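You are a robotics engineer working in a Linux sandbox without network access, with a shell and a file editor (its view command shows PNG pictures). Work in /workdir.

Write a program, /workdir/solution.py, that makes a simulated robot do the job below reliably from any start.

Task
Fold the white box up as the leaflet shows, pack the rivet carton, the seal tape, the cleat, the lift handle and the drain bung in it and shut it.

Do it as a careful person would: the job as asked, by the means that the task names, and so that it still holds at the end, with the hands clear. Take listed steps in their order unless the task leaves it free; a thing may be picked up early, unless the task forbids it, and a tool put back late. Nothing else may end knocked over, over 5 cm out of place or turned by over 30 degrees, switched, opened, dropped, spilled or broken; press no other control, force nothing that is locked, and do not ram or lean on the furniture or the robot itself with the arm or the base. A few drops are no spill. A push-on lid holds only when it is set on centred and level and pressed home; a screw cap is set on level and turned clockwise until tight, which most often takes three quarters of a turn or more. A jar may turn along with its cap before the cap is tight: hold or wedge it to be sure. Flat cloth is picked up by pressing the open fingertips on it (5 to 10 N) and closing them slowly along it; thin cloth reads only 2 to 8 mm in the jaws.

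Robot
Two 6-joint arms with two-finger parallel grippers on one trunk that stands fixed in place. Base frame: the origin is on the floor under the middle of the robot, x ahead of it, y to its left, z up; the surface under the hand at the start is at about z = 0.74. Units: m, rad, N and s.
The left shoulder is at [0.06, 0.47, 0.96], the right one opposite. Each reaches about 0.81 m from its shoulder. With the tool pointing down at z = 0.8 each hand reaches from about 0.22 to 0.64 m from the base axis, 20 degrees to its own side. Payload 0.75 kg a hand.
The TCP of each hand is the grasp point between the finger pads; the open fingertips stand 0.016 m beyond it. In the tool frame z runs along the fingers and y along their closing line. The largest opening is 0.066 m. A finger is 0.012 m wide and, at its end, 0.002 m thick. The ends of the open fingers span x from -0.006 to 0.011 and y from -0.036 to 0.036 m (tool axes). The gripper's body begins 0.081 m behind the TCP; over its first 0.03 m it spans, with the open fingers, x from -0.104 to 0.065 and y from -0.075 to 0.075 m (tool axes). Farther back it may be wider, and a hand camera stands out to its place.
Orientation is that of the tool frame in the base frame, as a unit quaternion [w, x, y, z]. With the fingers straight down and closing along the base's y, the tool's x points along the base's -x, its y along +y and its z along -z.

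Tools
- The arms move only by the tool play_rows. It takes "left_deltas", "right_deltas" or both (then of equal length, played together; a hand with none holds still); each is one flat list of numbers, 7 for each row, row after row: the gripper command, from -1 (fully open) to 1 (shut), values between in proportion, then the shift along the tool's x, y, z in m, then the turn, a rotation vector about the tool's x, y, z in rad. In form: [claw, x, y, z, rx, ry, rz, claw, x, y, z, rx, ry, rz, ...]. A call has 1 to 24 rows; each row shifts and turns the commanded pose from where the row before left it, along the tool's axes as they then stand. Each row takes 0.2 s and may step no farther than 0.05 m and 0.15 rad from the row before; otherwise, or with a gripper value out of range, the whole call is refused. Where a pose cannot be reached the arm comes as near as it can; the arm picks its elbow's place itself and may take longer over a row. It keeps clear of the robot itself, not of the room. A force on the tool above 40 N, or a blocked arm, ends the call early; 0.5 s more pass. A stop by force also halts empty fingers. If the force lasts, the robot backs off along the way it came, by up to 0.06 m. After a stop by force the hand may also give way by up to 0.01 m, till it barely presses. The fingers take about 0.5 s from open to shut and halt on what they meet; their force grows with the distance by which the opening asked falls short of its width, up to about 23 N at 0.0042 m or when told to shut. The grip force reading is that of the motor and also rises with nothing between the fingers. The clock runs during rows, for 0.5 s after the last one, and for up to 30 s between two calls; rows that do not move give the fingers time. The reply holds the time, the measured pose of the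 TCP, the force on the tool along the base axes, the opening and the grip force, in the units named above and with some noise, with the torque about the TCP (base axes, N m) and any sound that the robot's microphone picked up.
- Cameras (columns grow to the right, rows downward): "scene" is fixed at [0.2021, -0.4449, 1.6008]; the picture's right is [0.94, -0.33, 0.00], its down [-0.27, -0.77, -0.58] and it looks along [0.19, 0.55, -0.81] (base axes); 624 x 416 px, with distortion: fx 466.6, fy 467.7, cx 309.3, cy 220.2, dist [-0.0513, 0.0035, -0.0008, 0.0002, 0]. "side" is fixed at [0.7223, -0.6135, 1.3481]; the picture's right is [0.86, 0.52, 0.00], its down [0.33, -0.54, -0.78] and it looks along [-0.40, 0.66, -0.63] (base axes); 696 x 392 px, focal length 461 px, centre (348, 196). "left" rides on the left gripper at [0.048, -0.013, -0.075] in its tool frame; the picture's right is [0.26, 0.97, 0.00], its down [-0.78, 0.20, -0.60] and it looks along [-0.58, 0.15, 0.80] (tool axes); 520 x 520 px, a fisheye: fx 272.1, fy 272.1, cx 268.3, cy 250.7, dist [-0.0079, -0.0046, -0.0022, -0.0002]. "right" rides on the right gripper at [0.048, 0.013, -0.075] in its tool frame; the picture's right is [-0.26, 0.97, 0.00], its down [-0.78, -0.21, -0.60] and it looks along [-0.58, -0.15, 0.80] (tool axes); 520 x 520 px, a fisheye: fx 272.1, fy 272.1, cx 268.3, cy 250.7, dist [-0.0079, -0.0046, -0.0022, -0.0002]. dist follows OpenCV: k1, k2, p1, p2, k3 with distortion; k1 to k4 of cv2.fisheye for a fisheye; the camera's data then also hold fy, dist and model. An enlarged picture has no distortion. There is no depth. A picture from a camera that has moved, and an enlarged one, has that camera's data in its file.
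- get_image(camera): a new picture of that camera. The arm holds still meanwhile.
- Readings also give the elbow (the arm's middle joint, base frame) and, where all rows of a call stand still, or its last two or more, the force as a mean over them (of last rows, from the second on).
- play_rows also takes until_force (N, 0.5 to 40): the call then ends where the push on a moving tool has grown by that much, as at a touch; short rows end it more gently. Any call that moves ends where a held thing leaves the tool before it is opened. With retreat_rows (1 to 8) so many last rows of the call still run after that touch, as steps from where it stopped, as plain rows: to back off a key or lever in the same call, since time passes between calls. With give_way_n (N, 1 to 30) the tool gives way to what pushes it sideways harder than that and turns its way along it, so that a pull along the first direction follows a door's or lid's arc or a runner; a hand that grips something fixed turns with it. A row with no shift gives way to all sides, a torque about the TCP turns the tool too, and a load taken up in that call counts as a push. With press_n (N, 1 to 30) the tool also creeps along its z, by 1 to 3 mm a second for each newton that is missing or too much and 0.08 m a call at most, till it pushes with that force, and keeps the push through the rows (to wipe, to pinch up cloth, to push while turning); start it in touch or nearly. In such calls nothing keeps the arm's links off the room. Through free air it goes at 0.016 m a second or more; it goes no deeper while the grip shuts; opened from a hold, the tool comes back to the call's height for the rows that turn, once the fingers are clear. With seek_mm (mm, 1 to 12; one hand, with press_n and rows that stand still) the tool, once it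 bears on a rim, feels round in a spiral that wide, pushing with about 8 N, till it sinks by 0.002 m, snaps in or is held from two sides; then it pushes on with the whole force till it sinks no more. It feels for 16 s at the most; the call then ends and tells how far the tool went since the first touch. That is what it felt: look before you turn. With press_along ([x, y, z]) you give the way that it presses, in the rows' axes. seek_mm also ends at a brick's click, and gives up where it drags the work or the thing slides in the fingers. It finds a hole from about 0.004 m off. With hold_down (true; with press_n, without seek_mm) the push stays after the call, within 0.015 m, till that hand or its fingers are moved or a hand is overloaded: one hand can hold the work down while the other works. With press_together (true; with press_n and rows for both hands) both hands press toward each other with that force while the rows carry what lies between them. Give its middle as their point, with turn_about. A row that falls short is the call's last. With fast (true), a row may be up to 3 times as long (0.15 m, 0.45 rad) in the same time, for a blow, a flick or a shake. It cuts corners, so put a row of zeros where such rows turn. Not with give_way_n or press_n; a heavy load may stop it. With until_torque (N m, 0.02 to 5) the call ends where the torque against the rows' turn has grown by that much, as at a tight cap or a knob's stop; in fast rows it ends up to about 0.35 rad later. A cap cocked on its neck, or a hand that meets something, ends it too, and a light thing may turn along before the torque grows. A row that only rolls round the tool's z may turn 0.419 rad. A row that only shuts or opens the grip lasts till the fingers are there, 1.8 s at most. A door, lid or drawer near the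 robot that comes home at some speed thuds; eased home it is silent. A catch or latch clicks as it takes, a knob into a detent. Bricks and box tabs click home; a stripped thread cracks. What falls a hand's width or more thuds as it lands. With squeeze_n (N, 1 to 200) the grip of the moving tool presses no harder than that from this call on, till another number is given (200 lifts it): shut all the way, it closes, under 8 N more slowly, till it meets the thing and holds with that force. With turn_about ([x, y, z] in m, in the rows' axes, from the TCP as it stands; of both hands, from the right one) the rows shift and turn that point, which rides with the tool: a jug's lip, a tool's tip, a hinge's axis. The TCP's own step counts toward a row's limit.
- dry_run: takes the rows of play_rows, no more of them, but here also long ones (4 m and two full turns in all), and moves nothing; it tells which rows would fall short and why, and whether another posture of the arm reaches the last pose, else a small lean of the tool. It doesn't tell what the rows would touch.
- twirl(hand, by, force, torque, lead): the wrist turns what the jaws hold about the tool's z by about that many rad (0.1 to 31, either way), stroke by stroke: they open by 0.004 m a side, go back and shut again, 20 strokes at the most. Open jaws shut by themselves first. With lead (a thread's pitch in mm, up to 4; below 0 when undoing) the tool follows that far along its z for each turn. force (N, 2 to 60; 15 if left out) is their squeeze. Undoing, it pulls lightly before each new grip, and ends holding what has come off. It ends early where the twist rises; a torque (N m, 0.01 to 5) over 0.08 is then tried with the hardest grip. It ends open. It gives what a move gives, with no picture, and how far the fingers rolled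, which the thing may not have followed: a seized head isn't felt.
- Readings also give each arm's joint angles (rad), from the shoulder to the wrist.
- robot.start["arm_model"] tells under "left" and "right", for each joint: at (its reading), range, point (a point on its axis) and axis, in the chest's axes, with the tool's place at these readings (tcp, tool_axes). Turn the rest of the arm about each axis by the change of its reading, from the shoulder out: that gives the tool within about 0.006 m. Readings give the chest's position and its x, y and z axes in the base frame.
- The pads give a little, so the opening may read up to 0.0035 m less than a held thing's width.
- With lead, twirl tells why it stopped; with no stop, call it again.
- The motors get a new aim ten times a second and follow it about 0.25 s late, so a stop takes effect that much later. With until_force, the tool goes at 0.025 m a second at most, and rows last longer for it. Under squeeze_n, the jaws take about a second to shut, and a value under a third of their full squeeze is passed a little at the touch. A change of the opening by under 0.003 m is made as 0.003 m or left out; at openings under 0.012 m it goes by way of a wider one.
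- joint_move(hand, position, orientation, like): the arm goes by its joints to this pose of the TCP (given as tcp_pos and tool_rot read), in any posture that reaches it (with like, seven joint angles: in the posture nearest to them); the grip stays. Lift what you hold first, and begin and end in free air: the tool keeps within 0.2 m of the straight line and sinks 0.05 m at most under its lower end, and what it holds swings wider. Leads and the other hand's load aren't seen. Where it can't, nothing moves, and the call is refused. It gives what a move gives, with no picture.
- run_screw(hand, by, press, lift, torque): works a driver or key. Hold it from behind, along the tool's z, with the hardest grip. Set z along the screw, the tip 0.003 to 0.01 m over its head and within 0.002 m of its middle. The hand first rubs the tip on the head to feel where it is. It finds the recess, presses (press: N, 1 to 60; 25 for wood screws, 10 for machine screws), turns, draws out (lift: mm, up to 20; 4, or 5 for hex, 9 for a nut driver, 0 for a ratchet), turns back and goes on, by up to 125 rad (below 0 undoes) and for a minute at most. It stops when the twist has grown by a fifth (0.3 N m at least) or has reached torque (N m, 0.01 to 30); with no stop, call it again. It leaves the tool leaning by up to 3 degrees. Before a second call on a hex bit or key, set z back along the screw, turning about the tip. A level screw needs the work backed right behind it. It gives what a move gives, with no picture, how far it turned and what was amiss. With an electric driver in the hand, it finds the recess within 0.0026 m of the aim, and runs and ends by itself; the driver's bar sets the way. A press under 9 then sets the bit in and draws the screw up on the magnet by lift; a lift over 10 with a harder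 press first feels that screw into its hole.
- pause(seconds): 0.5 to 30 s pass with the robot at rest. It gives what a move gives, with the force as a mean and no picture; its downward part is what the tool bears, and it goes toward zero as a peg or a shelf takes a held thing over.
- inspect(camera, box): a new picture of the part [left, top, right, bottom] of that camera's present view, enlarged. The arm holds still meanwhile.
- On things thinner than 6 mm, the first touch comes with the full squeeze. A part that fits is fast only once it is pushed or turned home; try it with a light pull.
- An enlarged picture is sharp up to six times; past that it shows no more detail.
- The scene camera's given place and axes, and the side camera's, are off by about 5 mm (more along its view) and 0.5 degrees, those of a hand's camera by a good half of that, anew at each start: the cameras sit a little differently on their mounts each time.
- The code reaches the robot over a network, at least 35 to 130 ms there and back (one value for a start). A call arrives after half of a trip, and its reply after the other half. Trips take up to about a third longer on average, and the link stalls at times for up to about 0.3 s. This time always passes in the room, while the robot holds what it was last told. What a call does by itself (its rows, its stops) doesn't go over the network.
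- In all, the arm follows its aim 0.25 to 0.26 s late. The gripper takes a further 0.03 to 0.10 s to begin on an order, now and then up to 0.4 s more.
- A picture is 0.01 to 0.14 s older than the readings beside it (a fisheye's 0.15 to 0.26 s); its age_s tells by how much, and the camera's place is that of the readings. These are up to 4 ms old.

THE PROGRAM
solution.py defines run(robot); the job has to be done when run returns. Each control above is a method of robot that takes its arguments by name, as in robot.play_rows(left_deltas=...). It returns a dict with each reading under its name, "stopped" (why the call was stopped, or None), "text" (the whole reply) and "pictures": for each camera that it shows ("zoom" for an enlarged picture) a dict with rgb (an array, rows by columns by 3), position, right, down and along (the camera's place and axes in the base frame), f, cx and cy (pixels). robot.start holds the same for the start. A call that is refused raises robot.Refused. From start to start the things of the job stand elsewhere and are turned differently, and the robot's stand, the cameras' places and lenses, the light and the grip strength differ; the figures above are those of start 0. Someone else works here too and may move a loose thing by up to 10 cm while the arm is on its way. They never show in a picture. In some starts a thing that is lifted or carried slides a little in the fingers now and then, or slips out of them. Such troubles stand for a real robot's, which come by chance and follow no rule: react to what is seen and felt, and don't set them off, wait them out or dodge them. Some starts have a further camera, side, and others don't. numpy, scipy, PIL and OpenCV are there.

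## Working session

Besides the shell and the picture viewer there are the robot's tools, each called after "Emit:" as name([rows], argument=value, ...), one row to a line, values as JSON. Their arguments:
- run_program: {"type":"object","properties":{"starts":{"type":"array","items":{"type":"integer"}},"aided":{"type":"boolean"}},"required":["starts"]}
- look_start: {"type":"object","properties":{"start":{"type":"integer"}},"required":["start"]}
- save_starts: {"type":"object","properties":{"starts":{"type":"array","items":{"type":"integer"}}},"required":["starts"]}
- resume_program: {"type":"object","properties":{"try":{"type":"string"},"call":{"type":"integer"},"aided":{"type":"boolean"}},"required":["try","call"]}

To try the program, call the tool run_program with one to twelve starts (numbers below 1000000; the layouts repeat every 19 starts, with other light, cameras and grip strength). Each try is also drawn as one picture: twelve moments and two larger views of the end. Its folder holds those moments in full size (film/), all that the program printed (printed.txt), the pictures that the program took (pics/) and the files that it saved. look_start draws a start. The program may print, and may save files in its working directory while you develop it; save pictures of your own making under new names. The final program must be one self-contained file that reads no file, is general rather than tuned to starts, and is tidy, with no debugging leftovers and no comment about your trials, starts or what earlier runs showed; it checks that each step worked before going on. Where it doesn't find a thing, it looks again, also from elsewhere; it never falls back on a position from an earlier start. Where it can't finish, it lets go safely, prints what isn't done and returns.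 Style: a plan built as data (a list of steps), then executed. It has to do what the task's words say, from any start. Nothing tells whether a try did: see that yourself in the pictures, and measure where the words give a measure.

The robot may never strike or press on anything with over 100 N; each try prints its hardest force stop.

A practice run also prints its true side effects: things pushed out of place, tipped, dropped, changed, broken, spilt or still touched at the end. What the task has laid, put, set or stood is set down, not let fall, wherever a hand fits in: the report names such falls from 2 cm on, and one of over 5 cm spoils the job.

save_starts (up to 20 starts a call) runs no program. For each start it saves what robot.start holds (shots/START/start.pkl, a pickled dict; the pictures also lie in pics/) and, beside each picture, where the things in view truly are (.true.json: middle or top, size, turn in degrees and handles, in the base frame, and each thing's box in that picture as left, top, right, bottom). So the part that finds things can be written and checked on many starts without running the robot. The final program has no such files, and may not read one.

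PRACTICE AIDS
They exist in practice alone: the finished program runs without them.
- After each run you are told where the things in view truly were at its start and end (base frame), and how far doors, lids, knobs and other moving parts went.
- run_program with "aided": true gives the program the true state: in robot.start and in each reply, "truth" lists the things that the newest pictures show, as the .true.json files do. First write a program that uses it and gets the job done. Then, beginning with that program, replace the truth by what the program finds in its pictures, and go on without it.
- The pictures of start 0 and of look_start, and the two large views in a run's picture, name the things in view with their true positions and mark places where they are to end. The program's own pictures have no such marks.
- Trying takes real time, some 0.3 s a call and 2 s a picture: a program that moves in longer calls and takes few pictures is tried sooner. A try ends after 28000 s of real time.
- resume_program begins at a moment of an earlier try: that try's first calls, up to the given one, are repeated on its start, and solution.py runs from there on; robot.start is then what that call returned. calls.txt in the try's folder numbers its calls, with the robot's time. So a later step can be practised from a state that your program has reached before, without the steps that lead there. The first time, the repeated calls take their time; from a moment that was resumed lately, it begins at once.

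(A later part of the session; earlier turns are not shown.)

Emit:
run_program(starts=[333,301,312,322], aided=true)

```text
start 333: the program ran to its end; ended at 216 s after 126 calls; force stops 0; side effects: none; picture: runs/112_start333/film.png
truly, at the start (base frame, m): white box middle [0.361, 0.203, 0.741], turned 33.0 degrees; rivet carton middle [0.633, -0.126, 0.75], turned 114.0 degrees; white box inside top [0.36, 0.205, 0.743], turned 33.0 degrees; seal tape middle [0.407, -0.085, 0.749], turned -85.0 degrees; cleat middle [0.513, -0.008, 0.749], turned 67.0 degrees; lift handle middle [0.262, -0.1, 0.75], turned -104.0 degrees; drain bung middle [0.391, -0.158, 0.75], turned -30.0 degrees; white box left side middle [0.255, 0.135, 0.741], turned to 0.0 degrees (shut 90.0, open 0.0); white box front wall middle [0.416, 0.118, 0.741], turned to -0.0 degrees (shut 90.0, open 0.0); white box back wall middle [0.306, 0.288, 0.741], turned to -0.0 degrees (shut 90.0, open 0.0); white box left front ear middle [0.31, 0.049, 0.741], turned to -0.0 degrees (shut 90.0, open 0.0); white box left back ear middle [0.2, 0.22, 0.741], turned to 0.0 degrees (shut 90.0, open 0.0); lamp rocker middle [0.37, -0.33, 0.759], turned -87.0 degrees; white box wall top middle [0.431, 0.095, 0.741], turned to -0.0 degrees (shut 90.0, open 0.0); white box inner wall middle [0.445, 0.071, 0.741], turned to -0.0 degrees (shut 90.0, open 0.0); white box right side middle [0.467, 0.271, 0.741], turned to 0.0 degrees (shut 90.0, open 0.0)
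truly, at the end (base frame, m): white box middle [0.289, 0.224, 0.742], turned 30.0 degrees; rivet carton middle [0.633, -0.126, 0.75], turned 114.0 degrees; white box inside top [0.288, 0.226, 0.743], turned 30.0 degrees; seal tape middle [0.407, -0.085, 0.749], turned -85.0 degrees; cleat middle [0.513, -0.008, 0.749], turned 67.0 degrees; lift handle middle [0.262, -0.1, 0.75], turned -104.0 degrees; drain bung middle [0.391, -0.158, 0.75], turned -30.0 degrees; white box right side middle [0.399, 0.287, 0.742], turned to 0.0 degrees (shut 90.0, open 0.0); white box right front ear middle [0.45, 0.198, 0.742], turned to 0.1 degrees (shut 90.0, open 0.0); white box right back ear middle [0.348, 0.374, 0.742], turned to 0.0 degrees (shut 90.0, open 0.0); white box front wall middle [0.34, 0.136, 0.742], turned to 0.0 degrees (shut 90.0, open 0.0); white box wall top middle [0.354, 0.112, 0.742], turned to -0.0 degrees (shut 90.0, open 0.0); white box back wall middle [0.239, 0.312, 0.741], turned to -0.0 degrees (shut 90.0, open 0.0); white box inner wall middle [0.367, 0.089, 0.741], turned to 0.0 degrees (shut 90.0, open 0.0); white box right lid wing middle [0.289, 0.455, 0.742], turned to 0.0 degrees (shut 90.0, open 0.0); white box lid middle [0.191, 0.395, 0.741], turned to 0.0 degrees (shut 90.0, open 0.0)
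truly, parts that move: white box left side turns from 90 (shut) to 0 (open) degrees: 0 at the start, 0 to 0.3 on the way, 0.3 at the end; white box front wall turns from 90 (shut) to 0 (open) degrees: -0 at the start, -0.2 to -0 on the way, 0 at the end; white box back wall turns from 90 (shut) to 0 (open) degrees: -0 at the start, -0.1 to -0 on the way, -0 at the end; white box left front ear turns from 90 (shut) to 0 (open) degrees: -0 at the start, -0 to -0 on the way, 0 at the end; white box left back ear turns from 90 (shut) to 0 (open) degrees: 0 at the start, 0 to 0 on the way, 0 at the end; white box wall top turns from 90 (shut) to 0 (open) degrees: -0 at the start, -0.1 to -0 on the way, -0 at the end; white box inner wall turns from 90 (shut) to 0 (open) degrees: -0 at the start, -0 to 0.2 on the way, 0 at the end; white box right side turns from 90 (shut) to 0 (open) degrees: 0 at the start, -0.2 to 0 on the way, 0 at the end

start 301: the program ran to its end; ended at 238 s after 137 calls; force stops 0; side effects: kit box front is still touched; picture: runs/112_start301/film.png
truly, at the start (base frame, m): white box middle [0.38, 0.1, 0.741], turned -15.0 degrees; rivet carton middle [0.636, -0.178, 0.75], turned 83.0 degrees; white box inside top [0.38, 0.102, 0.743], turned -15.0 degrees; seal tape middle [0.312, -0.163, 0.749], turned -89.0 degrees; cleat middle [0.502, -0.126, 0.749], turned 120.0 degrees; lift handle middle [0.607, -0.09, 0.75], turned 157.0 degrees; drain bung middle [0.421, -0.116, 0.75], turned 7.0 degrees; lamp rocker middle [0.37, -0.33, 0.759], turned -87.0 degrees; white box left side middle [0.258, 0.132, 0.741], turned to 0.0 degrees (shut 90.0, open 0.0); lamp rocker middle [0.37, -0.386, 0.759], turned -94.0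 degrees; white box back wall middle [0.406, 0.198, 0.741], turned to -0.0 degrees (shut 90.0, open 0.0); voltmeter middle [0.455, -0.345, 0.754], turned -86.0 degrees; white box left back ear middle [0.284, 0.23, 0.741], turned to 0.0 degrees (shut 90.0, open 0.0); white box front wall middle [0.354, 0.002, 0.741], turned to -0.0 degrees (shut 90.0, open 0.0); white box left front ear middle [0.232, 0.033, 0.741], turned to -0.0 degrees (shut 90.0, open 0.0); white box wall top middle [0.347, -0.025, 0.741], turned to -0.0 degrees (shut 90.0, open 0.0)
truly, at the end (base frame, m): white box middle [0.428, 0.21, 0.742], turned -8.0 degrees; rivet carton middle [0.636, -0.178, 0.75], turned 83.0 degrees; white box inside top [0.428, 0.211, 0.743], turned -8.0 degrees; seal tape middle [0.312, -0.163, 0.749], turned -89.0 degrees; cleat middle [0.502, -0.126, 0.749], turned 120.0 degrees; lift handle middle [0.607, -0.09, 0.75], turned 157.0 degrees; drain bung middle [0.421, -0.116, 0.75], turned 7.0 degrees; white box front wall middle [0.413, 0.109, 0.741], turned to -0.0 degrees (shut 90.0, open 0.0); white box wall top middle [0.409, 0.082, 0.741], turned to 0.2 degrees (shut 90.0, open 0.0); white box inner wall middle [0.405, 0.055, 0.742], turned to 0.1 degrees (shut 90.0, open 0.0); white box left front ear middle [0.306, 0.124, 0.765], turned to -8.0 degrees (shut 90.0, open 0.0); white box left side middle [0.325, 0.225, 0.766], turned to 83.9 degrees (shut 90.0, open 0.0); white box right front ear middle [0.519, 0.093, 0.766], turned to -7.0 degrees (shut 90.0, open 0.0); white box left back ear middle [0.336, 0.325, 0.765], turned to -8.3 degrees (shut 90.0, open 0.0); white box right side middle [0.53, 0.195, 0.766], turned to 85.1 degrees (shut 90.0,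 open 0.0); white box back wall middle [0.443, 0.31, 0.742], turned to -0.0 degrees (shut 90.0, open 0.0)
truly, parts that move: white box left side turns from 90 (shut) to 0 (open) degrees: 0 at the start, 0 to 147.3 on the way, 83.9 at the end; white box back wall turns from 90 (shut) to 0 (open) degrees: -0 at the start, -0.1 to 0.7 on the way, -0 at the end; white box left back ear turns from 90 (shut) to 0 (open) degrees: 0 at the start, -25.6 to 0.6 on the way, -8.3 at the end; white box front wall turns from 90 (shut) to 0 (open) degrees: -0 at the start, -3.6 to -0 on the way, -0 at the end; white box left front ear turns from 90 (shut) to 0 (open) degrees: -0 at the start, -25.3 to 0.4 on the way, -8 at the end; white box wall top turns from 90 (shut) to 0 (open) degrees: -0 at the start, -0 to 0.9 on the way, 0.2 at the end; white box left lid wing turns from 90 (shut) to 0 (open) degrees: 0 at the start, 0 to 0.1 on the way, 0.1 at the end; white box lid turns from 90 (shut) to 0 (open) degrees: 0 at the start, 0 to 0 on the way, 0 at the end

start 312: the program ran to its end; ended at 251 s after 154 calls; force stops 0; side effects: kit box front is still touched; picture: runs/112_start312/film.png
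truly, at the start (base frame, m): white box middle [0.414, 0.066, 0.741], turned -7.0 degrees; rivet carton middle [0.511, -0.313, 0.75], turned 100.0 degrees; white box inside top [0.415, 0.068, 0.743], turned -7.0 degrees; seal tape middle [0.512, -0.201, 0.749], turned 89.0 degrees; cleat middle [0.635, -0.118, 0.749], turned 175.0 degrees; lift handle middle [0.582, -0.198, 0.75], turned 102.0 degrees; drain bung middle [0.42, -0.189, 0.75], turned 17.0 degrees; white box left side middle [0.289, 0.081, 0.741], turned to 0.0 degrees (shut 90.0, open 0.0); lamp rocker middle [0.37, -0.38, 0.759], turned -87.0 degrees; white box inner wall middle [0.396, -0.089, 0.741], turned to -0.0 degrees (shut 90.0, open 0.0); white box left front ear middle [0.277, -0.021, 0.741], turned to -0.0 degrees (shut 90.0, open 0.0); white box front wall middle [0.402, -0.034, 0.741], turned to -0.0 degrees (shut 90.0, open 0.0); white box wall top middle [0.399, -0.062, 0.741], turned to -0.0 degrees (shut 90.0, open 0.0); white box left back ear middle [0.301, 0.181, 0.741], turned to 0.0 degrees (shut 90.0, open 0.0); white box back wall middle [0.426, 0.167, 0.741], turned to -0.0 degrees (shut 90.0, open 0.0); voltmeter middle [0.455, -0.395, 0.754], turned -86.0 degrees
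truly, at the end (base frame, m): white box middle [0.281, 0.237, 0.742], turned 14.0 degrees; rivet carton middle [0.511, -0.313, 0.75], turned 100.0 degrees; white box inside top [0.281, 0.238, 0.743], turned 14.0 degrees; seal tape middle [0.512, -0.201, 0.749], turned 89.0 degrees; cleat middle [0.635, -0.118, 0.749], turned 175.0 degrees; lift handle middle [0.582, -0.198, 0.75], turned 102.0 degrees; drain bung middle [0.42, -0.189, 0.75], turned 17.0 degrees; white box front wall middle [0.306, 0.139, 0.741], turned to -0.0 degrees (shut 90.0, open 0.0); white box wall top middle [0.313, 0.112, 0.741], turned to 0.2 degrees (shut 90.0, open 0.0); white box inner wall middle [0.32, 0.085, 0.742], turned to 0.1 degrees (shut 90.0, open 0.0); white box right side middle [0.381, 0.262, 0.766], turned to 86.7 degrees (shut 90.0, open 0.0); white box left front ear middle [0.185, 0.106, 0.742], turned to 0.0 degrees (shut 90.0, open 0.0); white box right front ear middle [0.411, 0.165, 0.766], turned to -10.5 degrees (shut 90.0, open 0.0); white box right back ear middle [0.361, 0.361, 0.766], turned to -10.7 degrees (shut 90.0, open 0.0); white box left side middle [0.159, 0.206, 0.742], turned to 0.2 degrees (shut 90.0, open 0.0); white box back wall middle [0.256, 0.335, 0.742], turned to -0.0 degrees (shut 90.0, open 0.0)
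truly, parts that move: white box left side turns from 90 (shut) to 0 (open) degrees: 0 at the start, 0 to 0.2 on the way, 0.2 at the end; white box inner wall turns from 90 (shut) to 0 (open) degrees: -0 at the start, -0 to 0.3 on the way, 0.1 at the end; white box left front ear turns from 90 (shut) to 0 (open) degrees: -0 at the start, -0 to -0 on the way, 0 at the end; white box front wall turns from 90 (shut) to 0 (open) degrees: -0 at the start, -0.2 to -0 on the way, -0 at the end; white box wall top turns from 90 (shut) to 0 (open) degrees: -0 at the start, -0.1 to 0.2 on the way, 0.2 at the end; white box left back ear turns from 90 (shut) to 0 (open) degrees: 0 at the start, 0 to 0.1 on the way, 0.1 at the end; white box back wall turns from 90 (shut) to 0 (open) degrees: -0 at the start, -0 to -0 on the way, -0 at the end; white box left lid wing turns from 90 (shut) to 0 (open) degrees: 0 at the start, 0 to 0 on the way, 0 at the end

start 322: the program ran to its end; ended at 240 s after 141 calls; force stops 0; side effects: kit box front is still touched; picture: runs/112_start322/film.png
truly, at the start (base frame, m): white box middle [0.362, 0.187, 0.741], turned 16.0 degrees; rivet carton middle [0.283, -0.16, 0.75], turned -20.0 degrees; white box inside top [0.362, 0.188, 0.743], turned 16.0 degrees; seal tape middle [0.555, -0.169, 0.749], turned 166.0 degrees; cleat middle [0.403, -0.036, 0.749], turned -156.0 degrees; lift handle middle [0.431, -0.117, 0.75], turned -31.0 degrees; drain bung middle [0.292, -0.063, 0.75], turned 0.0 degrees; lamp rocker middle [0.37, -0.33, 0.759], turned -87.0 degrees; white box left front ear middle [0.27, 0.053, 0.741], turned to -0.0 degrees (shut 90.0, open 0.0); white box left side middle [0.241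, 0.151, 0.741], turned to 0.0 degrees (shut 90.0, open 0.0); lamp rocker middle [0.37, -0.386, 0.759], turned -94.0 degrees; voltmeter middle [0.455, -0.345, 0.754], turned -86.0 degrees; white box front wall middle [0.391, 0.09, 0.741], turned to -0.0 degrees (shut 90.0, open 0.0); white box wall top middle [0.399, 0.063, 0.741], turned to -0.0 degrees (shut 90.0, open 0.0); white box inner wall middle [0.407, 0.037, 0.741], turned to -0.0 degrees (shut 90.0, open 0.0); white box left back ear middle [0.213, 0.248, 0.741], turned to 0.0 degrees (shut 90.0, open 0.0)
truly, at the end (base frame, m): white box middle [0.412, 0.217, 0.742], turned -2.0 degrees; rivet carton middle [0.283, -0.16, 0.75], turned -20.0 degrees; white box inside top [0.412, 0.218, 0.743], turned -2.0 degrees; seal tape middle [0.555, -0.169, 0.749], turned 166.0 degrees; cleat middle [0.403, -0.036, 0.749], turned -156.0 degrees; lift handle middle [0.431, -0.117, 0.75], turned -31.0 degrees; drain bung middle [0.292, -0.063, 0.75], turned 0.0 degrees; white box front wall middle [0.408, 0.116, 0.741], turned to -0.0 degrees (shut 90.0, open 0.0); white box wall top middle [0.407, 0.088, 0.741], turned to 0.2 degrees (shut 90.0, open 0.0); white box inner wall middle [0.406, 0.06, 0.742], turned to 0.1 degrees (shut 90.0, open 0.0); white box left front ear middle [0.3, 0.119, 0.765], turned to -7.8 degrees (shut 90.0, open 0.0); white box left side middle [0.308, 0.221, 0.766], turned to 83.8 degrees (shut 90.0, open 0.0); white box right front ear middle [0.517, 0.111, 0.766], turned to -12.0 degrees (shut 90.0, open 0.0); white box left back ear middle [0.308, 0.321, 0.765], turned to -8.0 degrees (shut 90.0, open 0.0); white box right side middle [0.515, 0.213, 0.766], turned to 86.9 degrees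 (shut 90.0, open 0.0); white box back wall middle [0.416, 0.318, 0.742], turned to -0.0 degrees (shut 90.0, open 0.0)
truly, parts that move: white box left front ear turns from 90 (shut) to 0 (open) degrees: -0 at the start, -24.8 to 0.8 on the way, -7.8 at the end; white box left side turns from 90 (shut) to 0 (open) degrees: 0 at the start, 0 to 147.2 on the way, 83.8 at the end; white box front wall turns from 90 (shut) to 0 (open) degrees: -0 at the start, -3.2 to -0 on the way, -0 at the end; white box wall top turns from 90 (shut) to 0 (open) degrees: -0 at the start, -0.1 to 0.6 on the way, 0.2 at the end; white box inner wall turns from 90 (shut) to 0 (open) degrees: -0 at the start, -0 to 1.8 on the way, 0.1 at the end; white box left back ear turns from 90 (shut) to 0 (open) degrees: 0 at the start, -25.1 to 0.5 on the way, -8 at the end; white box lid flap turns from 90 (shut) to 0 (open) degrees: 0 at the start, 0 to 0 on the way, 0 at the end; white box lid turns from 90 (shut) to 0 (open) degrees: 0 at the start, 0 to 0 on the way, -0 at the end
```

```bash
cd /workdir; cp /tmp/solution_109.py solution.py; for d in runs/112*; do echo $d; grep -E -A1 "notch|roll \|" $d/out.txt | grep -v '^--' | cut -c1-120; grep -c TROUBLE $d/out.txt; done
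python3 - <<'E'
import sys,cv2,re,glob; sys.path.insert(0,'dev')
from mont import mont
ims=[];names=[]
for d in sorted(glob.glob('runs/112*')):
    t=open(d+'/out.txt').read()
    for n,g in re.findall(r'(\d+) notch.*\n.* g([\d.]+)',t):
        ims.append(cv2.imread(f'{d}/p{int(n)-1:03d}_left.jpg')[150:270,170:370]); names.append(f'{d[-3:]} {n} g{g}')
mont(ims,4,250,names=names)
E
```

```text
runs/112_start301
65 notch | l [ 126.  -132.1   -0.6] e[-0.4  0.4 -0.6] F[ 5.  -5.   0.9] g49.9
  !! call 66 ['stopped in row 14 (left hand): the held thing left the tool; the commanded pose is now the measured one']
66 roll | l [ 110.  -129.8   11.5] e[-6.6  2.8 -4.5] F[-4.7  7.2 26.3] g27.4
    pic 67 off[-15   0]3 tilt 1 far=18 front=-4
116 notch | l [-127.5 -131.3   -0.6] e[-1.1  1.2 -0.6] F[ 1.7 -3.6  2.4] g50.0
117 roll | l [-111.4 -136.1   13. ] e[ 5.2 -3.5 -3. ] F[-9.5  5.9 24.2] g33.1
    pic 118 off[ 6 -4]-1 near=45
0
runs/112_start312
81 notch | l [ 126.8 -134.     3. ] e[ 0.3 -1.5  3. ] F[ 3.5 -6.5  7.3] g49.9
82 roll | l [ 115.6 -130.    12.1] e[-1.   2.6 -3.9] F[ 0.2  2.5 25.8] g24.4
    pic 83 off[ 3 17]4
116 notch | l [ 127.3 -132.6    0. ] e[-0.2 -0.1  0. ] F[ 3.1 -5.7  1.6] g49.8
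  !! call 117 ['stopped in row 11 (left hand): the held thing left the tool; the commanded pose is now the measured one'
118 roll | l [ 114.4 -130.7   11. ] e[-2.2  2.  -5.1] F[ 1.9  3.  21.8] g24.8
    pic 119 off[-5  2]4 far=6
2
runs/112_start322
69 notch | l [ 126.1 -133.9    0. ] e[-0.4 -1.4  0. ] F[ 2.5 -5.   1.2] g50.2
  !! call 70 ['stopped in row 14 (left hand): the held thing left the tool; the commanded pose is now the measured one']
70 roll | l [ 112.8 -130.3   11.7] e[-3.8  2.4 -4.3] F[-2.2  7.2 25.8] g26.9
    pic 71 off[-11   3]4 tilt 1 far=18 front=-3
119 notch | l [-127.5 -131.9   -0.2] e[-1.1  0.6 -0.2] F[ 0.7 -3.5  3.2] g50.2
120 roll | l [-112.8 -137.7   13.5] e[ 3.7 -5.1 -2.5] F[-9.7  7.9 25.7] g33.1
    pic 121 off[ 6 -4]-1 near=45
0
runs/112_start333
79 notch | l [ 126.4 -131.8   -0.2] e[-0.   0.7 -0.2] F[ 2.4 -6.5  1.1] g50.0
  !! call 80 ['stopped in row 8 (left hand): the held thing left the tool; the commanded pose is now the measured one'] 
81 roll | l [ 116.5 -127.5   11.2] e[-0.1  5.2 -4.8] F[ 1.9  3.8 22.1] g24.6
    pic 82 off[-8  7]4
115 notch | l [ 126.9 -131.6   -0.1] e[-0.6  0.9 -0.1] F[ 2.1 -6.1  1.8] g50.0
  !! call 116 ['stopped in row 9 (left hand): the held thing left the tool; the commanded pose is now the measured one']
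117 roll | l [ 115.7 -130.2   11.2] e[-0.9  2.5 -4.9] F[ 2.4  2.5 20.8] g24.8
    pic 118 off[-10   5]5
2
```

View /workdir/pics/a.png

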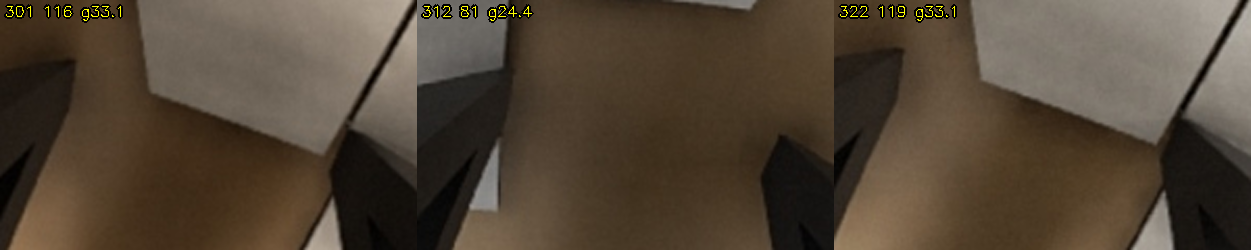

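```bash
cd /workdir; cp /tmp/dev_ctx16/moves.py dev/moves.py; cat > dev/x6.py <<'E'
def experiment(self):
    rig, s = self.rig, 1; name = 'far'
    self.make_room(lambda box: [{"left": [ear_pinch(box, s, 105, -166, 50, 0)] + ear_roll(box, s, (25, 48))},
                                side_hands(box, s)], rising=name)
    self.park("right")
    self.go("left", ear_pinch(self.box, s, 105, -166, 50, 0), 0.014)
    self.watch("left")
    box, slit = self.box, 102.3
    rig.move(speed=0.03, left=ear_pinch(box, s, 105, -164, 50, 0))
    rig.creep("left", [ear_pinch(box, s, slit, v, 50, 0) for v in (-158, -153, -149, -145, -141, -136, -130)])
    rig.move(speed=0.03, left=ear_pinch(box, s, slit, -129.5, 50))
    snap('notch')
    def look(tag):
        show(tag, 'left'); print('     grip', rig.reply['left_gripper_force'], 'rot', np.degrees(rotv(rig.tip('left')[:3,:3] @ rig.goal['left'].r.T)) @ rz(box.yaw))
        peek(125, -130, 0.03, cams=['scene'], w=8); peek(r=0, cams=['left'])
    look('notch')
    rig.move(speed=0.06, left=[ear_pinch(box, s, 104).but(gap=0.028)] * 2); look('shut')
    rig.move(speed=0.06, left=ear_roll(box, s, [5], 8)); look('5')
    rig.move(speed=0.06, left=ear_roll(box, s, [12], 17)); look('12')
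E
python3 dev/mk.py x6 111_start333 40
```

```text
(no output)
```

Emit:
resume_program(try="111_start333", call=40, aided=true)

```text
start 333: the program ran to its end; ended at 136 s after 49 calls; force stops 0; side effects: kit box right front ear is still touched; picture: runs/113_start333/film.png
truly, at the start (base frame, m): white box middle [0.361, 0.203, 0.741], turned 33.0 degrees; rivet carton middle [0.633, -0.126, 0.75], turned 114.0 degrees; white box inside top [0.36, 0.205, 0.743], turned 33.0 degrees; seal tape middle [0.407, -0.085, 0.749], turned -85.0 degrees; cleat middle [0.513, -0.008, 0.749], turned 67.0 degrees; lift handle middle [0.262, -0.1, 0.75], turned -104.0 degrees; drain bung middle [0.391, -0.158, 0.75], turned -30.0 degrees; white box left side middle [0.255, 0.135, 0.741], turned to 0.0 degrees (shut 90.0, open 0.0); white box front wall middle [0.416, 0.118, 0.741], turned to -0.0 degrees (shut 90.0, open 0.0); white box back wall middle [0.306, 0.288, 0.741], turned to -0.0 degrees (shut 90.0, open 0.0); white box left front ear middle [0.31, 0.049, 0.741], turned to -0.0 degrees (shut 90.0, open 0.0); white box left back ear middle [0.2, 0.22, 0.741], turned to 0.0 degrees (shut 90.0, open 0.0); lamp rocker middle [0.37, -0.33, 0.759], turned -87.0 degrees; white box wall top middle [0.431, 0.095, 0.741], turned to -0.0 degrees (shut 90.0, open 0.0); white box inner wall middle [0.445, 0.071, 0.741], turned to -0.0 degrees (shut 90.0, open 0.0); white box right side middle [0.467, 0.271, 0.741], turned to 0.0 degrees (shut 90.0, open 0.0)
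truly, at the end (base frame, m): white box middle [0.302, 0.211, 0.742], turned 30.0 degrees; rivet carton middle [0.633, -0.126, 0.75], turned 114.0 degrees; white box inside top [0.301, 0.213, 0.743], turned 30.0 degrees; seal tape middle [0.407, -0.085, 0.749], turned -85.0 degrees; cleat middle [0.513, -0.008, 0.749], turned 67.0 degrees; lift handle middle [0.262, -0.1, 0.75], turned -104.0 degrees; drain bung middle [0.391, -0.158, 0.75], turned -30.0 degrees; white box right front ear middle [0.462, 0.184, 0.745], turned to -0.5 degrees (shut 90.0, open 0.0); white box wall top middle [0.366, 0.099, 0.742], turned to -0.0 degrees (shut 90.0, open 0.0); white box inner wall middle [0.379, 0.075, 0.742], turned to 0.0 degrees (shut 90.0, open 0.0); white box front wall middle [0.352, 0.123, 0.742], turned to 0.0 degrees (shut 90.0, open 0.0); white box right side middle [0.412, 0.274, 0.745], turned to 9.0 degrees (shut 90.0, open 0.0); white box right back ear middle [0.362, 0.361, 0.745], turned to 0.0 degrees (shut 90.0, open 0.0); white box left front ear middle [0.243, 0.06, 0.742], turned to 0.0 degrees (shut 90.0, open 0.0); white box back wall middle [0.252, 0.299, 0.742], turned to -0.0 degrees (shut 90.0, open 0.0); leaflet middle [0.745, 0.221, 0.873], turned -91.0 degrees
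truly, parts that move: white box left side turns from 90 (shut) to 0 (open) degrees: 0 at the start, 0 to 0 on the way, 0 at the end; white box front wall turns from 90 (shut) to 0 (open) degrees: -0 at the start, -0 to -0 on the way, 0 at the end; white box back wall turns from 90 (shut) to 0 (open) degrees: -0 at the start, -0 to -0 on the way, -0 at the end; white box left front ear turns from 90 (shut) to 0 (open) degrees: -0 at the start, -0 to -0 on the way, 0 at the end; white box left back ear turns from 90 (shut) to 0 (open) degrees: 0 at the start, 0 to 0 on the way, 0 at the end; white box wall top turns from 90 (shut) to 0 (open) degrees: -0 at the start, -0.1 to -0 on the way, -0 at the end; white box inner wall turns from 90 (shut) to 0 (open) degrees: -0 at the start, -0 to 0.1 on the way, 0 at the end; white box right side turns from 90 (shut) to 0 (open) degrees: 0 at the start, 0 to 9 on the way, 9 at the end
```

```bash
cd /workdir; cp /tmp/solution_109.py solution.py; d=runs/113_start333; tail -19 $d/out.txt | cut -c1-130; python3 - <<'E'
import sys,cv2,re,glob; sys.path.insert(0,'dev')
from mont import mont
fs=sorted(glob.glob('runs/113_start333/p0*.jpg'))[-8:]
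ims=[cv2.imread(f) for f in fs[::2]]+[cv2.imread(f)[140:273,170:370] for f in fs[1::2]]
mont(ims,4,300,names=[f[-14:-4] for f in fs[::2]+fs[1::2]])
E
```

```text
    seen 69 744/769 off[-1  2]0
== snap 78 notch t=131.8
78 notch | l [ 127.  -129.4    0.6] e[-0.3  0.1  0.6] F[ 0.8 -3.9 -0.7] g50.0
     grip 0.0 rot [ 0.1  0.1 -0.5]
    pic 79 off[-1  3]0
    pic 80 off[-1  3]0
81 shut | l [ 124.6 -127.5    0.6] e[2.6 3.  0.6] F[ 5.5 -6.6 -0.2] g34.8
     grip 21.1 rot [0.2 0.2 0.3]
    pic 82 off[-9 -1]4
    pic 83 off[-9 -1]4
84 5 | l [ 121.3 -126.8    1.3] e[-2.   3.7 -0.5] F[ 4.7 -5.2  3.2] g34.3
     grip 20.0 rot [0.6 1.  0.6]
    pic 85 off[-13  -2]5 far=3
    pic 86 off[-13  -2]5
87 12 | l [ 118.7 -125.7    3.1] e[-4.3  4.8 -1.4] F[ 5.2 -4.1 10.2] g34.3
     grip 19.8 rot [0.2 2.1 1.2]
    pic 88 off[-18  -3]6 far=9
    pic 89 off[-18  -3]6
== snap 89 end t=136.0
```

View /workdir/pics/a.png

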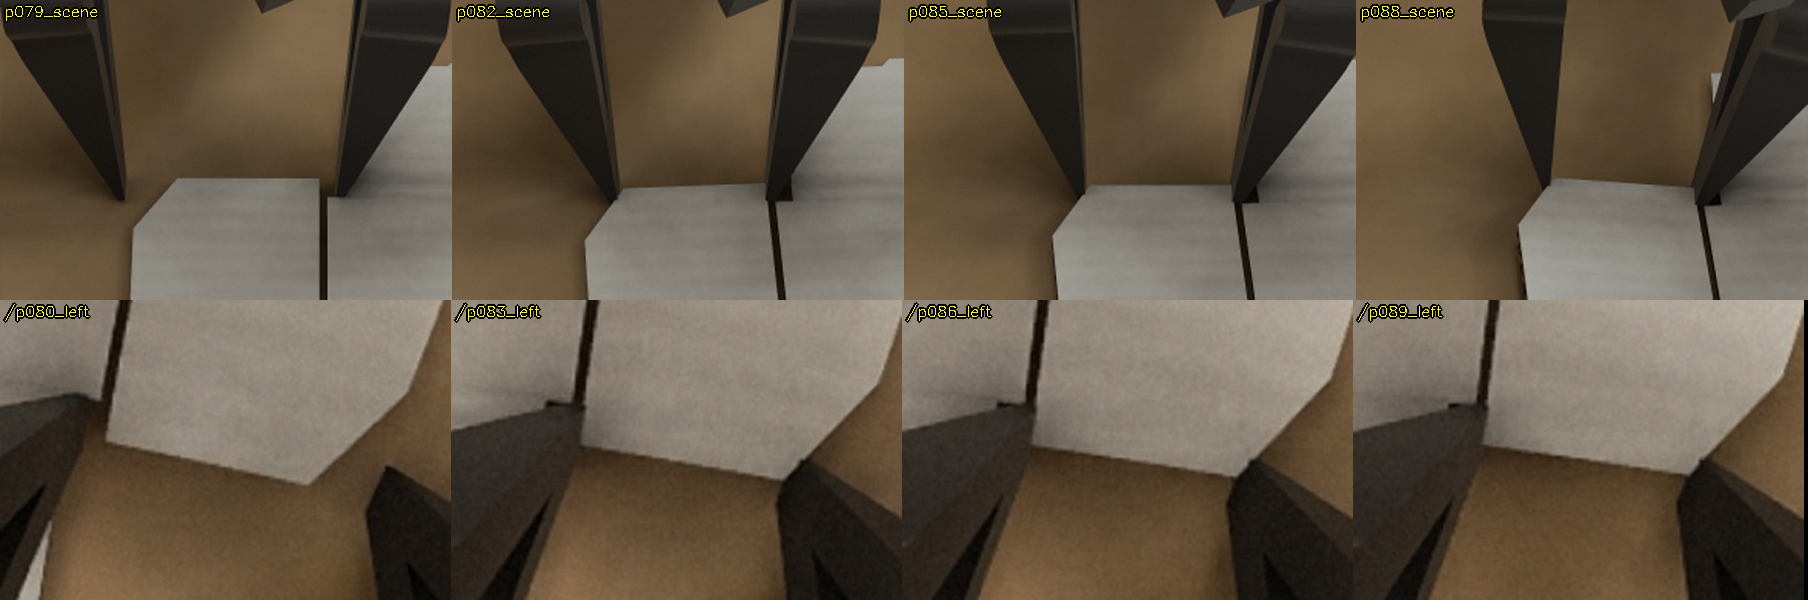

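```bash
cd /workdir; python3 - <<'E'
import sys; sys.path.insert(0,'dev')
from ed import *
ed('job','''        rig.move(speed=0.06, rest=3, left=[ear_pinch(box, s, 104).but(gap=0.028)] * 2 + ear_roll(box, s, [5], 8)
                 + ear_roll(box, s, (12, 24, 36, 48), 17))
''','''        rig.move(rest=1, left=ear_pinch(box, s, 104).but(gap=0.028))
        show("shut", "left")
        require(rig.gap("left") > 0.031, "the jaws missed the ear")
        rig.move(speed=0.06, rest=3, left=ear_roll(box, s, [5], 8) + ear_roll(box, s, (12, 24, 36, 48), 17))
''')
E
sed 's/UNTIL, TRIES = 99, 5/UNTIL, TRIES = 3, 2/' dev/all.py > dev/x5.py; python3 dev/mk.py x5
```

```text
(no output)
```

Emit:
run_program(starts=[333,301,312,322], aided=true)

```text
start 333: the program ran to its end; ended at 275 s after 163 calls; force stops 0; side effects: kit box front is still touched; picture: runs/114_start333/film.png
truly, at the start (base frame, m): white box middle [0.361, 0.203, 0.741], turned 33.0 degrees; rivet carton middle [0.633, -0.126, 0.75], turned 114.0 degrees; white box inside top [0.36, 0.205, 0.743], turned 33.0 degrees; seal tape middle [0.407, -0.085, 0.749], turned -85.0 degrees; cleat middle [0.513, -0.008, 0.749], turned 67.0 degrees; lift handle middle [0.262, -0.1, 0.75], turned -104.0 degrees; drain bung middle [0.391, -0.158, 0.75], turned -30.0 degrees; white box left side middle [0.255, 0.135, 0.741], turned to 0.0 degrees (shut 90.0, open 0.0); white box front wall middle [0.416, 0.118, 0.741], turned to -0.0 degrees (shut 90.0, open 0.0); white box back wall middle [0.306, 0.288, 0.741], turned to -0.0 degrees (shut 90.0, open 0.0); white box left front ear middle [0.31, 0.049, 0.741], turned to -0.0 degrees (shut 90.0, open 0.0); white box left back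 ear middle [0.2, 0.22, 0.741], turned to 0.0 degrees (shut 90.0, open 0.0); lamp rocker middle [0.37, -0.33, 0.759], turned -87.0 degrees; white box wall top middle [0.431, 0.095, 0.741], turned to -0.0 degrees (shut 90.0, open 0.0); white box inner wall middle [0.445, 0.071, 0.741], turned to -0.0 degrees (shut 90.0, open 0.0); white box right side middle [0.467, 0.271, 0.741], turned to 0.0 degrees (shut 90.0, open 0.0)
truly, at the end (base frame, m): white box middle [0.426, 0.205, 0.742], turned -7.0 degrees; rivet carton middle [0.633, -0.126, 0.75], turned 114.0 degrees; white box inside top [0.426, 0.206, 0.743], turned -7.0 degrees; seal tape middle [0.407, -0.085, 0.749], turned -85.0 degrees; cleat middle [0.513, -0.008, 0.749], turned 67.0 degrees; lift handle middle [0.262, -0.1, 0.75], turned -104.0 degrees; drain bung middle [0.391, -0.158, 0.75], turned -30.0 degrees; white box front wall middle [0.414, 0.104, 0.741], turned to -0.0 degrees (shut 90.0, open 0.0); white box wall top middle [0.41, 0.077, 0.741], turned to 0.2 degrees (shut 90.0, open 0.0); white box inner wall middle [0.407, 0.049, 0.742], turned to 0.8 degrees (shut 90.0, open 0.0); white box left front ear middle [0.306, 0.117, 0.765], turned to -8.3 degrees (shut 90.0, open 0.0); white box left side middle [0.323, 0.217, 0.766], turned to 84.2 degrees (shut 90.0, open 0.0); white box right front ear middle [0.522, 0.09, 0.766], turned to -13.4 degrees (shut 90.0, open 0.0); white box left back ear middle [0.331, 0.318, 0.765], turned to -8.4 degrees (shut 90.0, open 0.0); white box right side middle [0.528, 0.192, 0.766], turned to 87.4 degrees (shut 90.0, open 0.0); white box back wall middle [0.438, 0.305, 0.742], turned to -0.0 degrees (shut 90.0, open 0.0)
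truly, parts that move: white box left side turns from 90 (shut) to 0 (open) degrees: 0 at the start, 0 to 147.4 on the way, 84.2 at the end; white box front wall turns from 90 (shut) to 0 (open) degrees: -0 at the start, -1.7 to -0 on the way, -0 at the end; white box back wall turns from 90 (shut) to 0 (open) degrees: -0 at the start, -0.1 to 0.4 on the way, -0 at the end; white box left front ear turns from 90 (shut) to 0 (open) degrees: -0 at the start, -25.6 to 1.3 on the way, -8.3 at the end; white box left back ear turns from 90 (shut) to 0 (open) degrees: 0 at the start, -25.9 to 0.4 on the way, -8.4 at the end; white box wall top turns from 90 (shut) to 0 (open) degrees: -0 at the start, -0.1 to 0.5 on the way, 0.2 at the end; white box inner wall turns from 90 (shut) to 0 (open) degrees: -0 at the start, -0 to 1 on the way, 0.8 at the end; white box right side turns from 90 (shut) to 0 (open) degrees: 0 at the start, -0.1 to 150.1 on the way, 87.4 at the end

start 301: the program ran to its end; ended at 257 s after 147 calls; force stops 0; side effects: kit box front is still touched; picture: runs/114_start301/film.png
truly, at the start (base frame, m): white box middle [0.38, 0.1, 0.741], turned -15.0 degrees; rivet carton middle [0.636, -0.178, 0.75], turned 83.0 degrees; white box inside top [0.38, 0.102, 0.743], turned -15.0 degrees; seal tape middle [0.312, -0.163, 0.749], turned -89.0 degrees; cleat middle [0.502, -0.126, 0.749], turned 120.0 degrees; lift handle middle [0.607, -0.09, 0.75], turned 157.0 degrees; drain bung middle [0.421, -0.116, 0.75], turned 7.0 degrees; lamp rocker middle [0.37, -0.33, 0.759], turned -87.0 degrees; white box left side middle [0.258, 0.132, 0.741], turned to 0.0 degrees (shut 90.0, open 0.0); lamp rocker middle [0.37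, -0.386, 0.759], turned -94.0 degrees; white box back wall middle [0.406, 0.198, 0.741], turned to -0.0 degrees (shut 90.0, open 0.0); voltmeter middle [0.455, -0.345, 0.754], turned -86.0 degrees; white box left back ear middle [0.284, 0.23, 0.741], turned to 0.0 degrees (shut 90.0, open 0.0); white box front wall middle [0.354, 0.002, 0.741], turned to -0.0 degrees (shut 90.0, open 0.0); white box left front ear middle [0.232, 0.033, 0.741], turned to -0.0 degrees (shut 90.0, open 0.0); white box wall top middle [0.347, -0.025, 0.741], turned to -0.0 degrees (shut 90.0, open 0.0)
truly, at the end (base frame, m): white box middle [0.435, 0.196, 0.742], turned -9.0 degrees; rivet carton middle [0.636, -0.178, 0.75], turned 83.0 degrees; white box inside top [0.435, 0.198, 0.743], turned -9.0 degrees; seal tape middle [0.312, -0.163, 0.749], turned -89.0 degrees; cleat middle [0.502, -0.126, 0.749], turned 120.0 degrees; lift handle middle [0.607, -0.09, 0.75], turned 157.0 degrees; drain bung middle [0.421, -0.116, 0.75], turned 7.0 degrees; white box front wall middle [0.419, 0.096, 0.741], turned to -0.0 degrees (shut 90.0, open 0.0); white box wall top middle [0.415, 0.068, 0.741], turned to 0.2 degrees (shut 90.0, open 0.0); white box inner wall middle [0.411, 0.041, 0.742], turned to 0.0 degrees (shut 90.0, open 0.0); white box left front ear middle [0.312, 0.111, 0.765], turned to -8.3 degrees (shut 90.0, open 0.0); white box left side middle [0.332, 0.212, 0.766], turned to 84.0 degrees (shut 90.0, open 0.0); white box right front ear middle [0.526, 0.079, 0.766], turned to -10.1 degrees (shut 90.0, open 0.0); white box left back ear middle [0.343, 0.311, 0.765], turned to -8.5 degrees (shut 90.0, open 0.0); white box right side middle [0.536, 0.18, 0.766], turned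 to 86.3 degrees (shut 90.0, open 0.0); white box back wall middle [0.45, 0.296, 0.742], turned to -0.0 degrees (shut 90.0, open 0.0)
truly, parts that move: white box left side turns from 90 (shut) to 0 (open) degrees: 0 at the start, 0 to 147.6 on the way, 84 at the end; white box back wall turns from 90 (shut) to 0 (open) degrees: -0 at the start, -0 to 0.1 on the way, -0 at the end; white box left back ear turns from 90 (shut) to 0 (open) degrees: 0 at the start, -26.3 to 0.2 on the way, -8.5 at the end; white box front wall turns from 90 (shut) to 0 (open) degrees: -0 at the start, -0.1 to -0 on the way, -0 at the end; white box left front ear turns from 90 (shut) to 0 (open) degrees: -0 at the start, -26 to 0.2 on the way, -8.3 at the end; white box wall top turns from 90 (shut) to 0 (open) degrees: -0 at the start, -0 to 0.2 on the way, 0.2 at the end; white box left lid wing turns from 90 (shut) to 0 (open) degrees: 0 at the start, 0 to 0 on the way, 0 at the end; white box lid turns from 90 (shut) to 0 (open) degrees: 0 at the start, 0 to 0 on the way, 0 at the end

start 312: the program ran to its end; ended at 256 s after 153 calls; force stops 0; side effects: kit box front is still touched; picture: runs/114_start312/film.png
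truly, at the start (base frame, m): white box middle [0.414, 0.066, 0.741], turned -7.0 degrees; rivet carton middle [0.511, -0.313, 0.75], turned 100.0 degrees; white box inside top [0.415, 0.068, 0.743], turned -7.0 degrees; seal tape middle [0.512, -0.201, 0.749], turned 89.0 degrees; cleat middle [0.635, -0.118, 0.749], turned 175.0 degrees; lift handle middle [0.582, -0.198, 0.75], turned 102.0 degrees; drain bung middle [0.42, -0.189, 0.75], turned 17.0 degrees; white box left side middle [0.289, 0.081, 0.741], turned to 0.0 degrees (shut 90.0, open 0.0); lamp rocker middle [0.37, -0.38, 0.759], turned -87.0 degrees; white box inner wall middle [0.396, -0.089, 0.741], turned to -0.0 degrees (shut 90.0, open 0.0); white box left front ear middle [0.277, -0.021, 0.741], turned to -0.0 degrees (shut 90.0, open 0.0); white box front wall middle [0.402, -0.034, 0.741], turned to -0.0 degrees (shut 90.0, open 0.0); white box wall top middle [0.399, -0.062, 0.741], turned to -0.0 degrees (shut 90.0, open 0.0); white box left back ear middle [0.301, 0.181, 0.741], turned to 0.0 degrees (shut 90.0, open 0.0); white box back wall middle [0.426, 0.167, 0.741], turned to -0.0 degrees (shut 90.0, open 0.0); voltmeter middle [0.455, -0.395, 0.754], turned -86.0 degrees
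truly, at the end (base frame, m): white box middle [0.431, 0.2, 0.742], turned -7.0 degrees; rivet carton middle [0.511, -0.313, 0.75], turned 100.0 degrees; white box inside top [0.431, 0.202, 0.743], turned -7.0 degrees; seal tape middle [0.512, -0.201, 0.749], turned 89.0 degrees; cleat middle [0.635, -0.118, 0.749], turned 175.0 degrees; lift handle middle [0.582, -0.198, 0.75], turned 102.0 degrees; drain bung middle [0.42, -0.189, 0.75], turned 17.0 degrees; white box front wall middle [0.418, 0.1, 0.741], turned to -0.0 degrees (shut 90.0, open 0.0); white box wall top middle [0.415, 0.072, 0.741], turned to 0.3 degrees (shut 90.0, open 0.0); white box inner wall middle [0.412, 0.045, 0.742], turned to 0.9 degrees (shut 90.0, open 0.0); white box left front ear middle [0.311, 0.112, 0.765], turned to -6.7 degrees (shut 90.0, open 0.0); white box left side middle [0.327, 0.213, 0.766], turned to 83.4 degrees (shut 90.0, open 0.0); white box right front ear middle [0.525, 0.086, 0.766], turned to -8.6 degrees (shut 90.0, open 0.0); white box left back ear middle [0.336, 0.313, 0.765], turned to -6.8 degrees (shut 90.0, open 0.0); white box right side middle [0.533, 0.188, 0.766], turned to 85.6 degrees (shut 90.0, open 0.0); white box back wall middle [0.443, 0.301, 0.742], turned to -0.0 degrees (shut 90.0, open 0.0)
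truly, parts that move: white box left side turns from 90 (shut) to 0 (open) degrees: 0 at the start, 0 to 146.4 on the way, 83.4 at the end; white box inner wall turns from 90 (shut) to 0 (open) degrees: -0 at the start, -0 to 1.1 on the way, 0.9 at the end; white box left front ear turns from 90 (shut) to 0 (open) degrees: -0 at the start, -22.7 to 0.1 on the way, -6.7 at the end; white box front wall turns from 90 (shut) to 0 (open) degrees: -0 at the start, -2.1 to -0 on the way, -0 at the end; white box wall top turns from 90 (shut) to 0 (open) degrees: -0 at the start, -0 to 0.6 on the way, 0.3 at the end; white box left back ear turns from 90 (shut) to 0 (open) degrees: 0 at the start, -22.9 to 0.3 on the way, -6.8 at the end; white box back wall turns from 90 (shut) to 0 (open) degrees: -0 at the start, -0.1 to 0.4 on the way, -0 at the end; white box left lid wing turns from 90 (shut) to 0 (open) degrees: 0 at the start, 0 to 0.3 on the way, 0.3 at the end

start 322: the program ran to its end; ended at 252 s after 152 calls; force stops 0; side effects: kit box front is still touched; picture: runs/114_start322/film.png
truly, at the start (base frame, m): white box middle [0.362, 0.187, 0.741], turned 16.0 degrees; rivet carton middle [0.283, -0.16, 0.75], turned -20.0 degrees; white box inside top [0.362, 0.188, 0.743], turned 16.0 degrees; seal tape middle [0.555, -0.169, 0.749], turned 166.0 degrees; cleat middle [0.403, -0.036, 0.749], turned -156.0 degrees; lift handle middle [0.431, -0.117, 0.75], turned -31.0 degrees; drain bung middle [0.292, -0.063, 0.75], turned 0.0 degrees; lamp rocker middle [0.37, -0.33, 0.759], turned -87.0 degrees; white box left front ear middle [0.27, 0.053, 0.741], turned to -0.0 degrees (shut 90.0, open 0.0); white box left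 side middle [0.241, 0.151, 0.741], turned to 0.0 degrees (shut 90.0, open 0.0); lamp rocker middle [0.37, -0.386, 0.759], turned -94.0 degrees; voltmeter middle [0.455, -0.345, 0.754], turned -86.0 degrees; white box front wall middle [0.391, 0.09, 0.741], turned to -0.0 degrees (shut 90.0, open 0.0); white box wall top middle [0.399, 0.063, 0.741], turned to -0.0 degrees (shut 90.0, open 0.0); white box inner wall middle [0.407, 0.037, 0.741], turned to -0.0 degrees (shut 90.0, open 0.0); white box left back ear middle [0.213, 0.248, 0.741], turned to 0.0 degrees (shut 90.0, open 0.0)
truly, at the end (base frame, m): white box middle [0.434, 0.214, 0.742], turned -7.0 degrees; rivet carton middle [0.283, -0.16, 0.75], turned -20.0 degrees; white box inside top [0.435, 0.216, 0.743], turned -7.0 degrees; seal tape middle [0.555, -0.169, 0.749], turned 166.0 degrees; cleat middle [0.403, -0.036, 0.749], turned -156.0 degrees; lift handle middle [0.431, -0.117, 0.75], turned -31.0 degrees; drain bung middle [0.292, -0.063, 0.75], turned 0.0 degrees; white box front wall middle [0.422, 0.114, 0.741], turned to -0.0 degrees (shut 90.0, open 0.0); white box wall top middle [0.419, 0.086, 0.741], turned to 0.3 degrees (shut 90.0, open 0.0); white box inner wall middle [0.416, 0.059, 0.742], turned to 0.1 degrees (shut 90.0, open 0.0); white box left front ear middle [0.316, 0.126, 0.765], turned to -3.3 degrees (shut 90.0, open 0.0); white box left side middle [0.33, 0.227, 0.766], turned to 81.2 degrees (shut 90.0, open 0.0); white box right front ear middle [0.531, 0.1, 0.766], turned to -14.1 degrees (shut 90.0, open 0.0); white box left back ear middle [0.34, 0.327, 0.765], turned to -3.5 degrees (shut 90.0, open 0.0); white box right side middle [0.536, 0.202, 0.766],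 turned to 87.5 degrees (shut 90.0, open 0.0); white box back wall middle [0.447, 0.315, 0.742], turned to -0.0 degrees (shut 90.0, open 0.0)
truly, parts that move: white box left front ear turns from 90 (shut) to 0 (open) degrees: -0 at the start, -17.6 to 1 on the way, -3.3 at the end; white box left side turns from 90 (shut) to 0 (open) degrees: 0 at the start, 0 to 144.4 on the way, 81.2 at the end; white box front wall turns from 90 (shut) to 0 (open) degrees: -0 at the start, -0.1 to 0.1 on the way, -0 at the end; white box wall top turns from 90 (shut) to 0 (open) degrees: -0 at the start, -0.2 to 0.3 on the way, 0.3 at the end; white box inner wall turns from 90 (shut) to 0 (open) degrees: -0 at the start, -0 to 0.3 on the way, 0.1 at the end; white box left back ear turns from 90 (shut) to 0 (open) degrees: 0 at the start, -17.9 to 0.3 on the way, -3.5 at the end; white box lid flap turns from 90 (shut) to 0 (open) degrees: 0 at the start, 0 to 0 on the way, 0 at the end; white box lid turns from 90 (shut) to 0 (open) degrees: 0 at the start, 0 to 0 on the way, 0 at the end
```

```bash
cd /workdir; cp /tmp/solution_109.py solution.py; for d in runs/114*; do echo $d; grep -E -A1 "shut \||roll \||TROUBLE" $d/out.txt | grep -v '^--' | cut -c1-110; done
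```

```text
runs/114_start301
76 shut | l [ 124.2 -127.8   -0.1] e[ 2.2  2.7 -0.1] F[ 6.2 -4.1  2. ] g35.3
77 roll | l [ 112.2 -126.8   13.6] e[-5.   3.7 -3. ] F[-5.1  9.1 28.2] g34.2
    pic 78 off[-22  -6]6 far=44
125 shut | l [-125.2 -129.9   -0.1] e[-3.2  0.6 -0.1] F[-3.6  5.4  8.7] g34.9
126 roll | l [-112.6 -134.    13.4] e[ 4.6 -3.5 -3.2] F[-8.5  6.1 23.3] g34.4
    pic 127 off[ 16 -13]-5 near=44
runs/114_start312
80 shut | l [ 125.6 -127.     0.4] e[3.6 3.5 0.4] F[ 5.5 -3.7  2.2] g34.7
  !! call 81 ['stopped in row 12 (left hand): the held thing left the tool; the commanded pose is now the meas
81 roll | l [ 111.4 -126.4   11.7] e[-5.7  4.1 -4.9] F[-4.7  7.9 26.4] g26.7
    pic 82 off[-19  -8]8 tilt 1 far=16
130 shut | l [-124.7 -129.8   -0. ] e[-2.7  0.7 -0. ] F[-4.1  6.   9.9] g34.5
131 roll | l [-111.8 -134.5   14. ] e[ 5.3 -4.  -2.7] F[-9.3  6.7 24.8] g34.0
    pic 132 off[ 25 -14]-6 near=44
runs/114_start322
67 shut | l [ 125.7 -128.1    0.9] e[3.7 2.4 0.9] F[ 4.4 -3.6  1.1] g35.0
  !! call 68 ['stopped in row 8 (left hand): the held thing left the tool; the commanded pose is now the measu
69 roll | l [ 115.3 -126.9   10.7] e[-1.9  3.6 -6. ] F[-0.4  5.7 23.8] g24.5
    pic 70 off[-21  -2]9 far=5
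130 shut | l [-125.5 -129.4   -0.1] e[-3.5  1.1 -0.1] F[-5.6  5.8  8.7] g34.8
131 roll | l [-113.7 -133.1   13.9] e[ 3.4 -2.6 -2.7] F[-11.1   7.8  24.4] g34.3
    pic 132 off[14 -8]-5 near=45
runs/114_start333
81 shut | l [ 122.1 -127.    -0.3] e[ 0.1  3.5 -0.3] F[ 2.2 -1.5 -0.4] g34.6
  !! call 82 ['stopped in row 11 (left hand): the held thing left the tool; the commanded pose is now the meas
83 roll | l [ 112.4 -127.4   10.1] e[-4.8  3.1 -6.5] F[ 1.2  3.4 22.1] g24.8
    pic 84 off[-23  -7]9 far=14
141 shut | l [-125.1 -128.6   -0.4] e[-3.1  1.9 -0.4] F[-4.2  5.3  6.5] g34.6
142 roll | l [-112.8 -132.7   13.4] e[ 4.3 -2.2 -3.2] F[-9.6  7.2 24.4] g34.0
    pic 143 off[ 19 -11]-7 near=44
```

```bash
cd /workdir; sed -n '36,42p;76,80p' runs/113_start333/calls.txt; cat > dev/x6.py <<'E'
def experiment(self):
    rig, s, box = self.rig, 1, self.box
    def look(tag):
        show(tag, 'left'); print('     grip', rig.reply['left_gripper_force'], 'rot', np.degrees(rotv(rig.tip('left')[:3,:3] @ rig.goal['left'].r.T)) @ rz(box.yaw))
        peek(120, -130, 0.035, cams=['scene'], w=12); rig.look('left')
    rig.move(rest=1, left=ear_pinch(box, s, 104).but(gap=0.028))
    rig.move(speed=0.06, left=ear_roll(box, s, [5], 8) + ear_roll(box, s, [12], 17)); look('12')
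    for a in (19, 26, 33, 40, 47):
        rig.move(speed=0.06, left=ear_roll(box, s, [a], 17)); look(str(a))
E
python3 dev/mk.py x6 113_start333 78
```

```text
36 72.2 s play_rows
37 72.3 s get_image
38 74.7 s play_rows
39 74.8 s get_image
40 77.0 s play_rows
41 83.1 s play_rows
42 84.9 s play_rows
76 130.0 s play_rows
77 131.0 s play_rows
78 131.8 s play_rows
79 132.0 s inspect
80 132.1 s get_image
```

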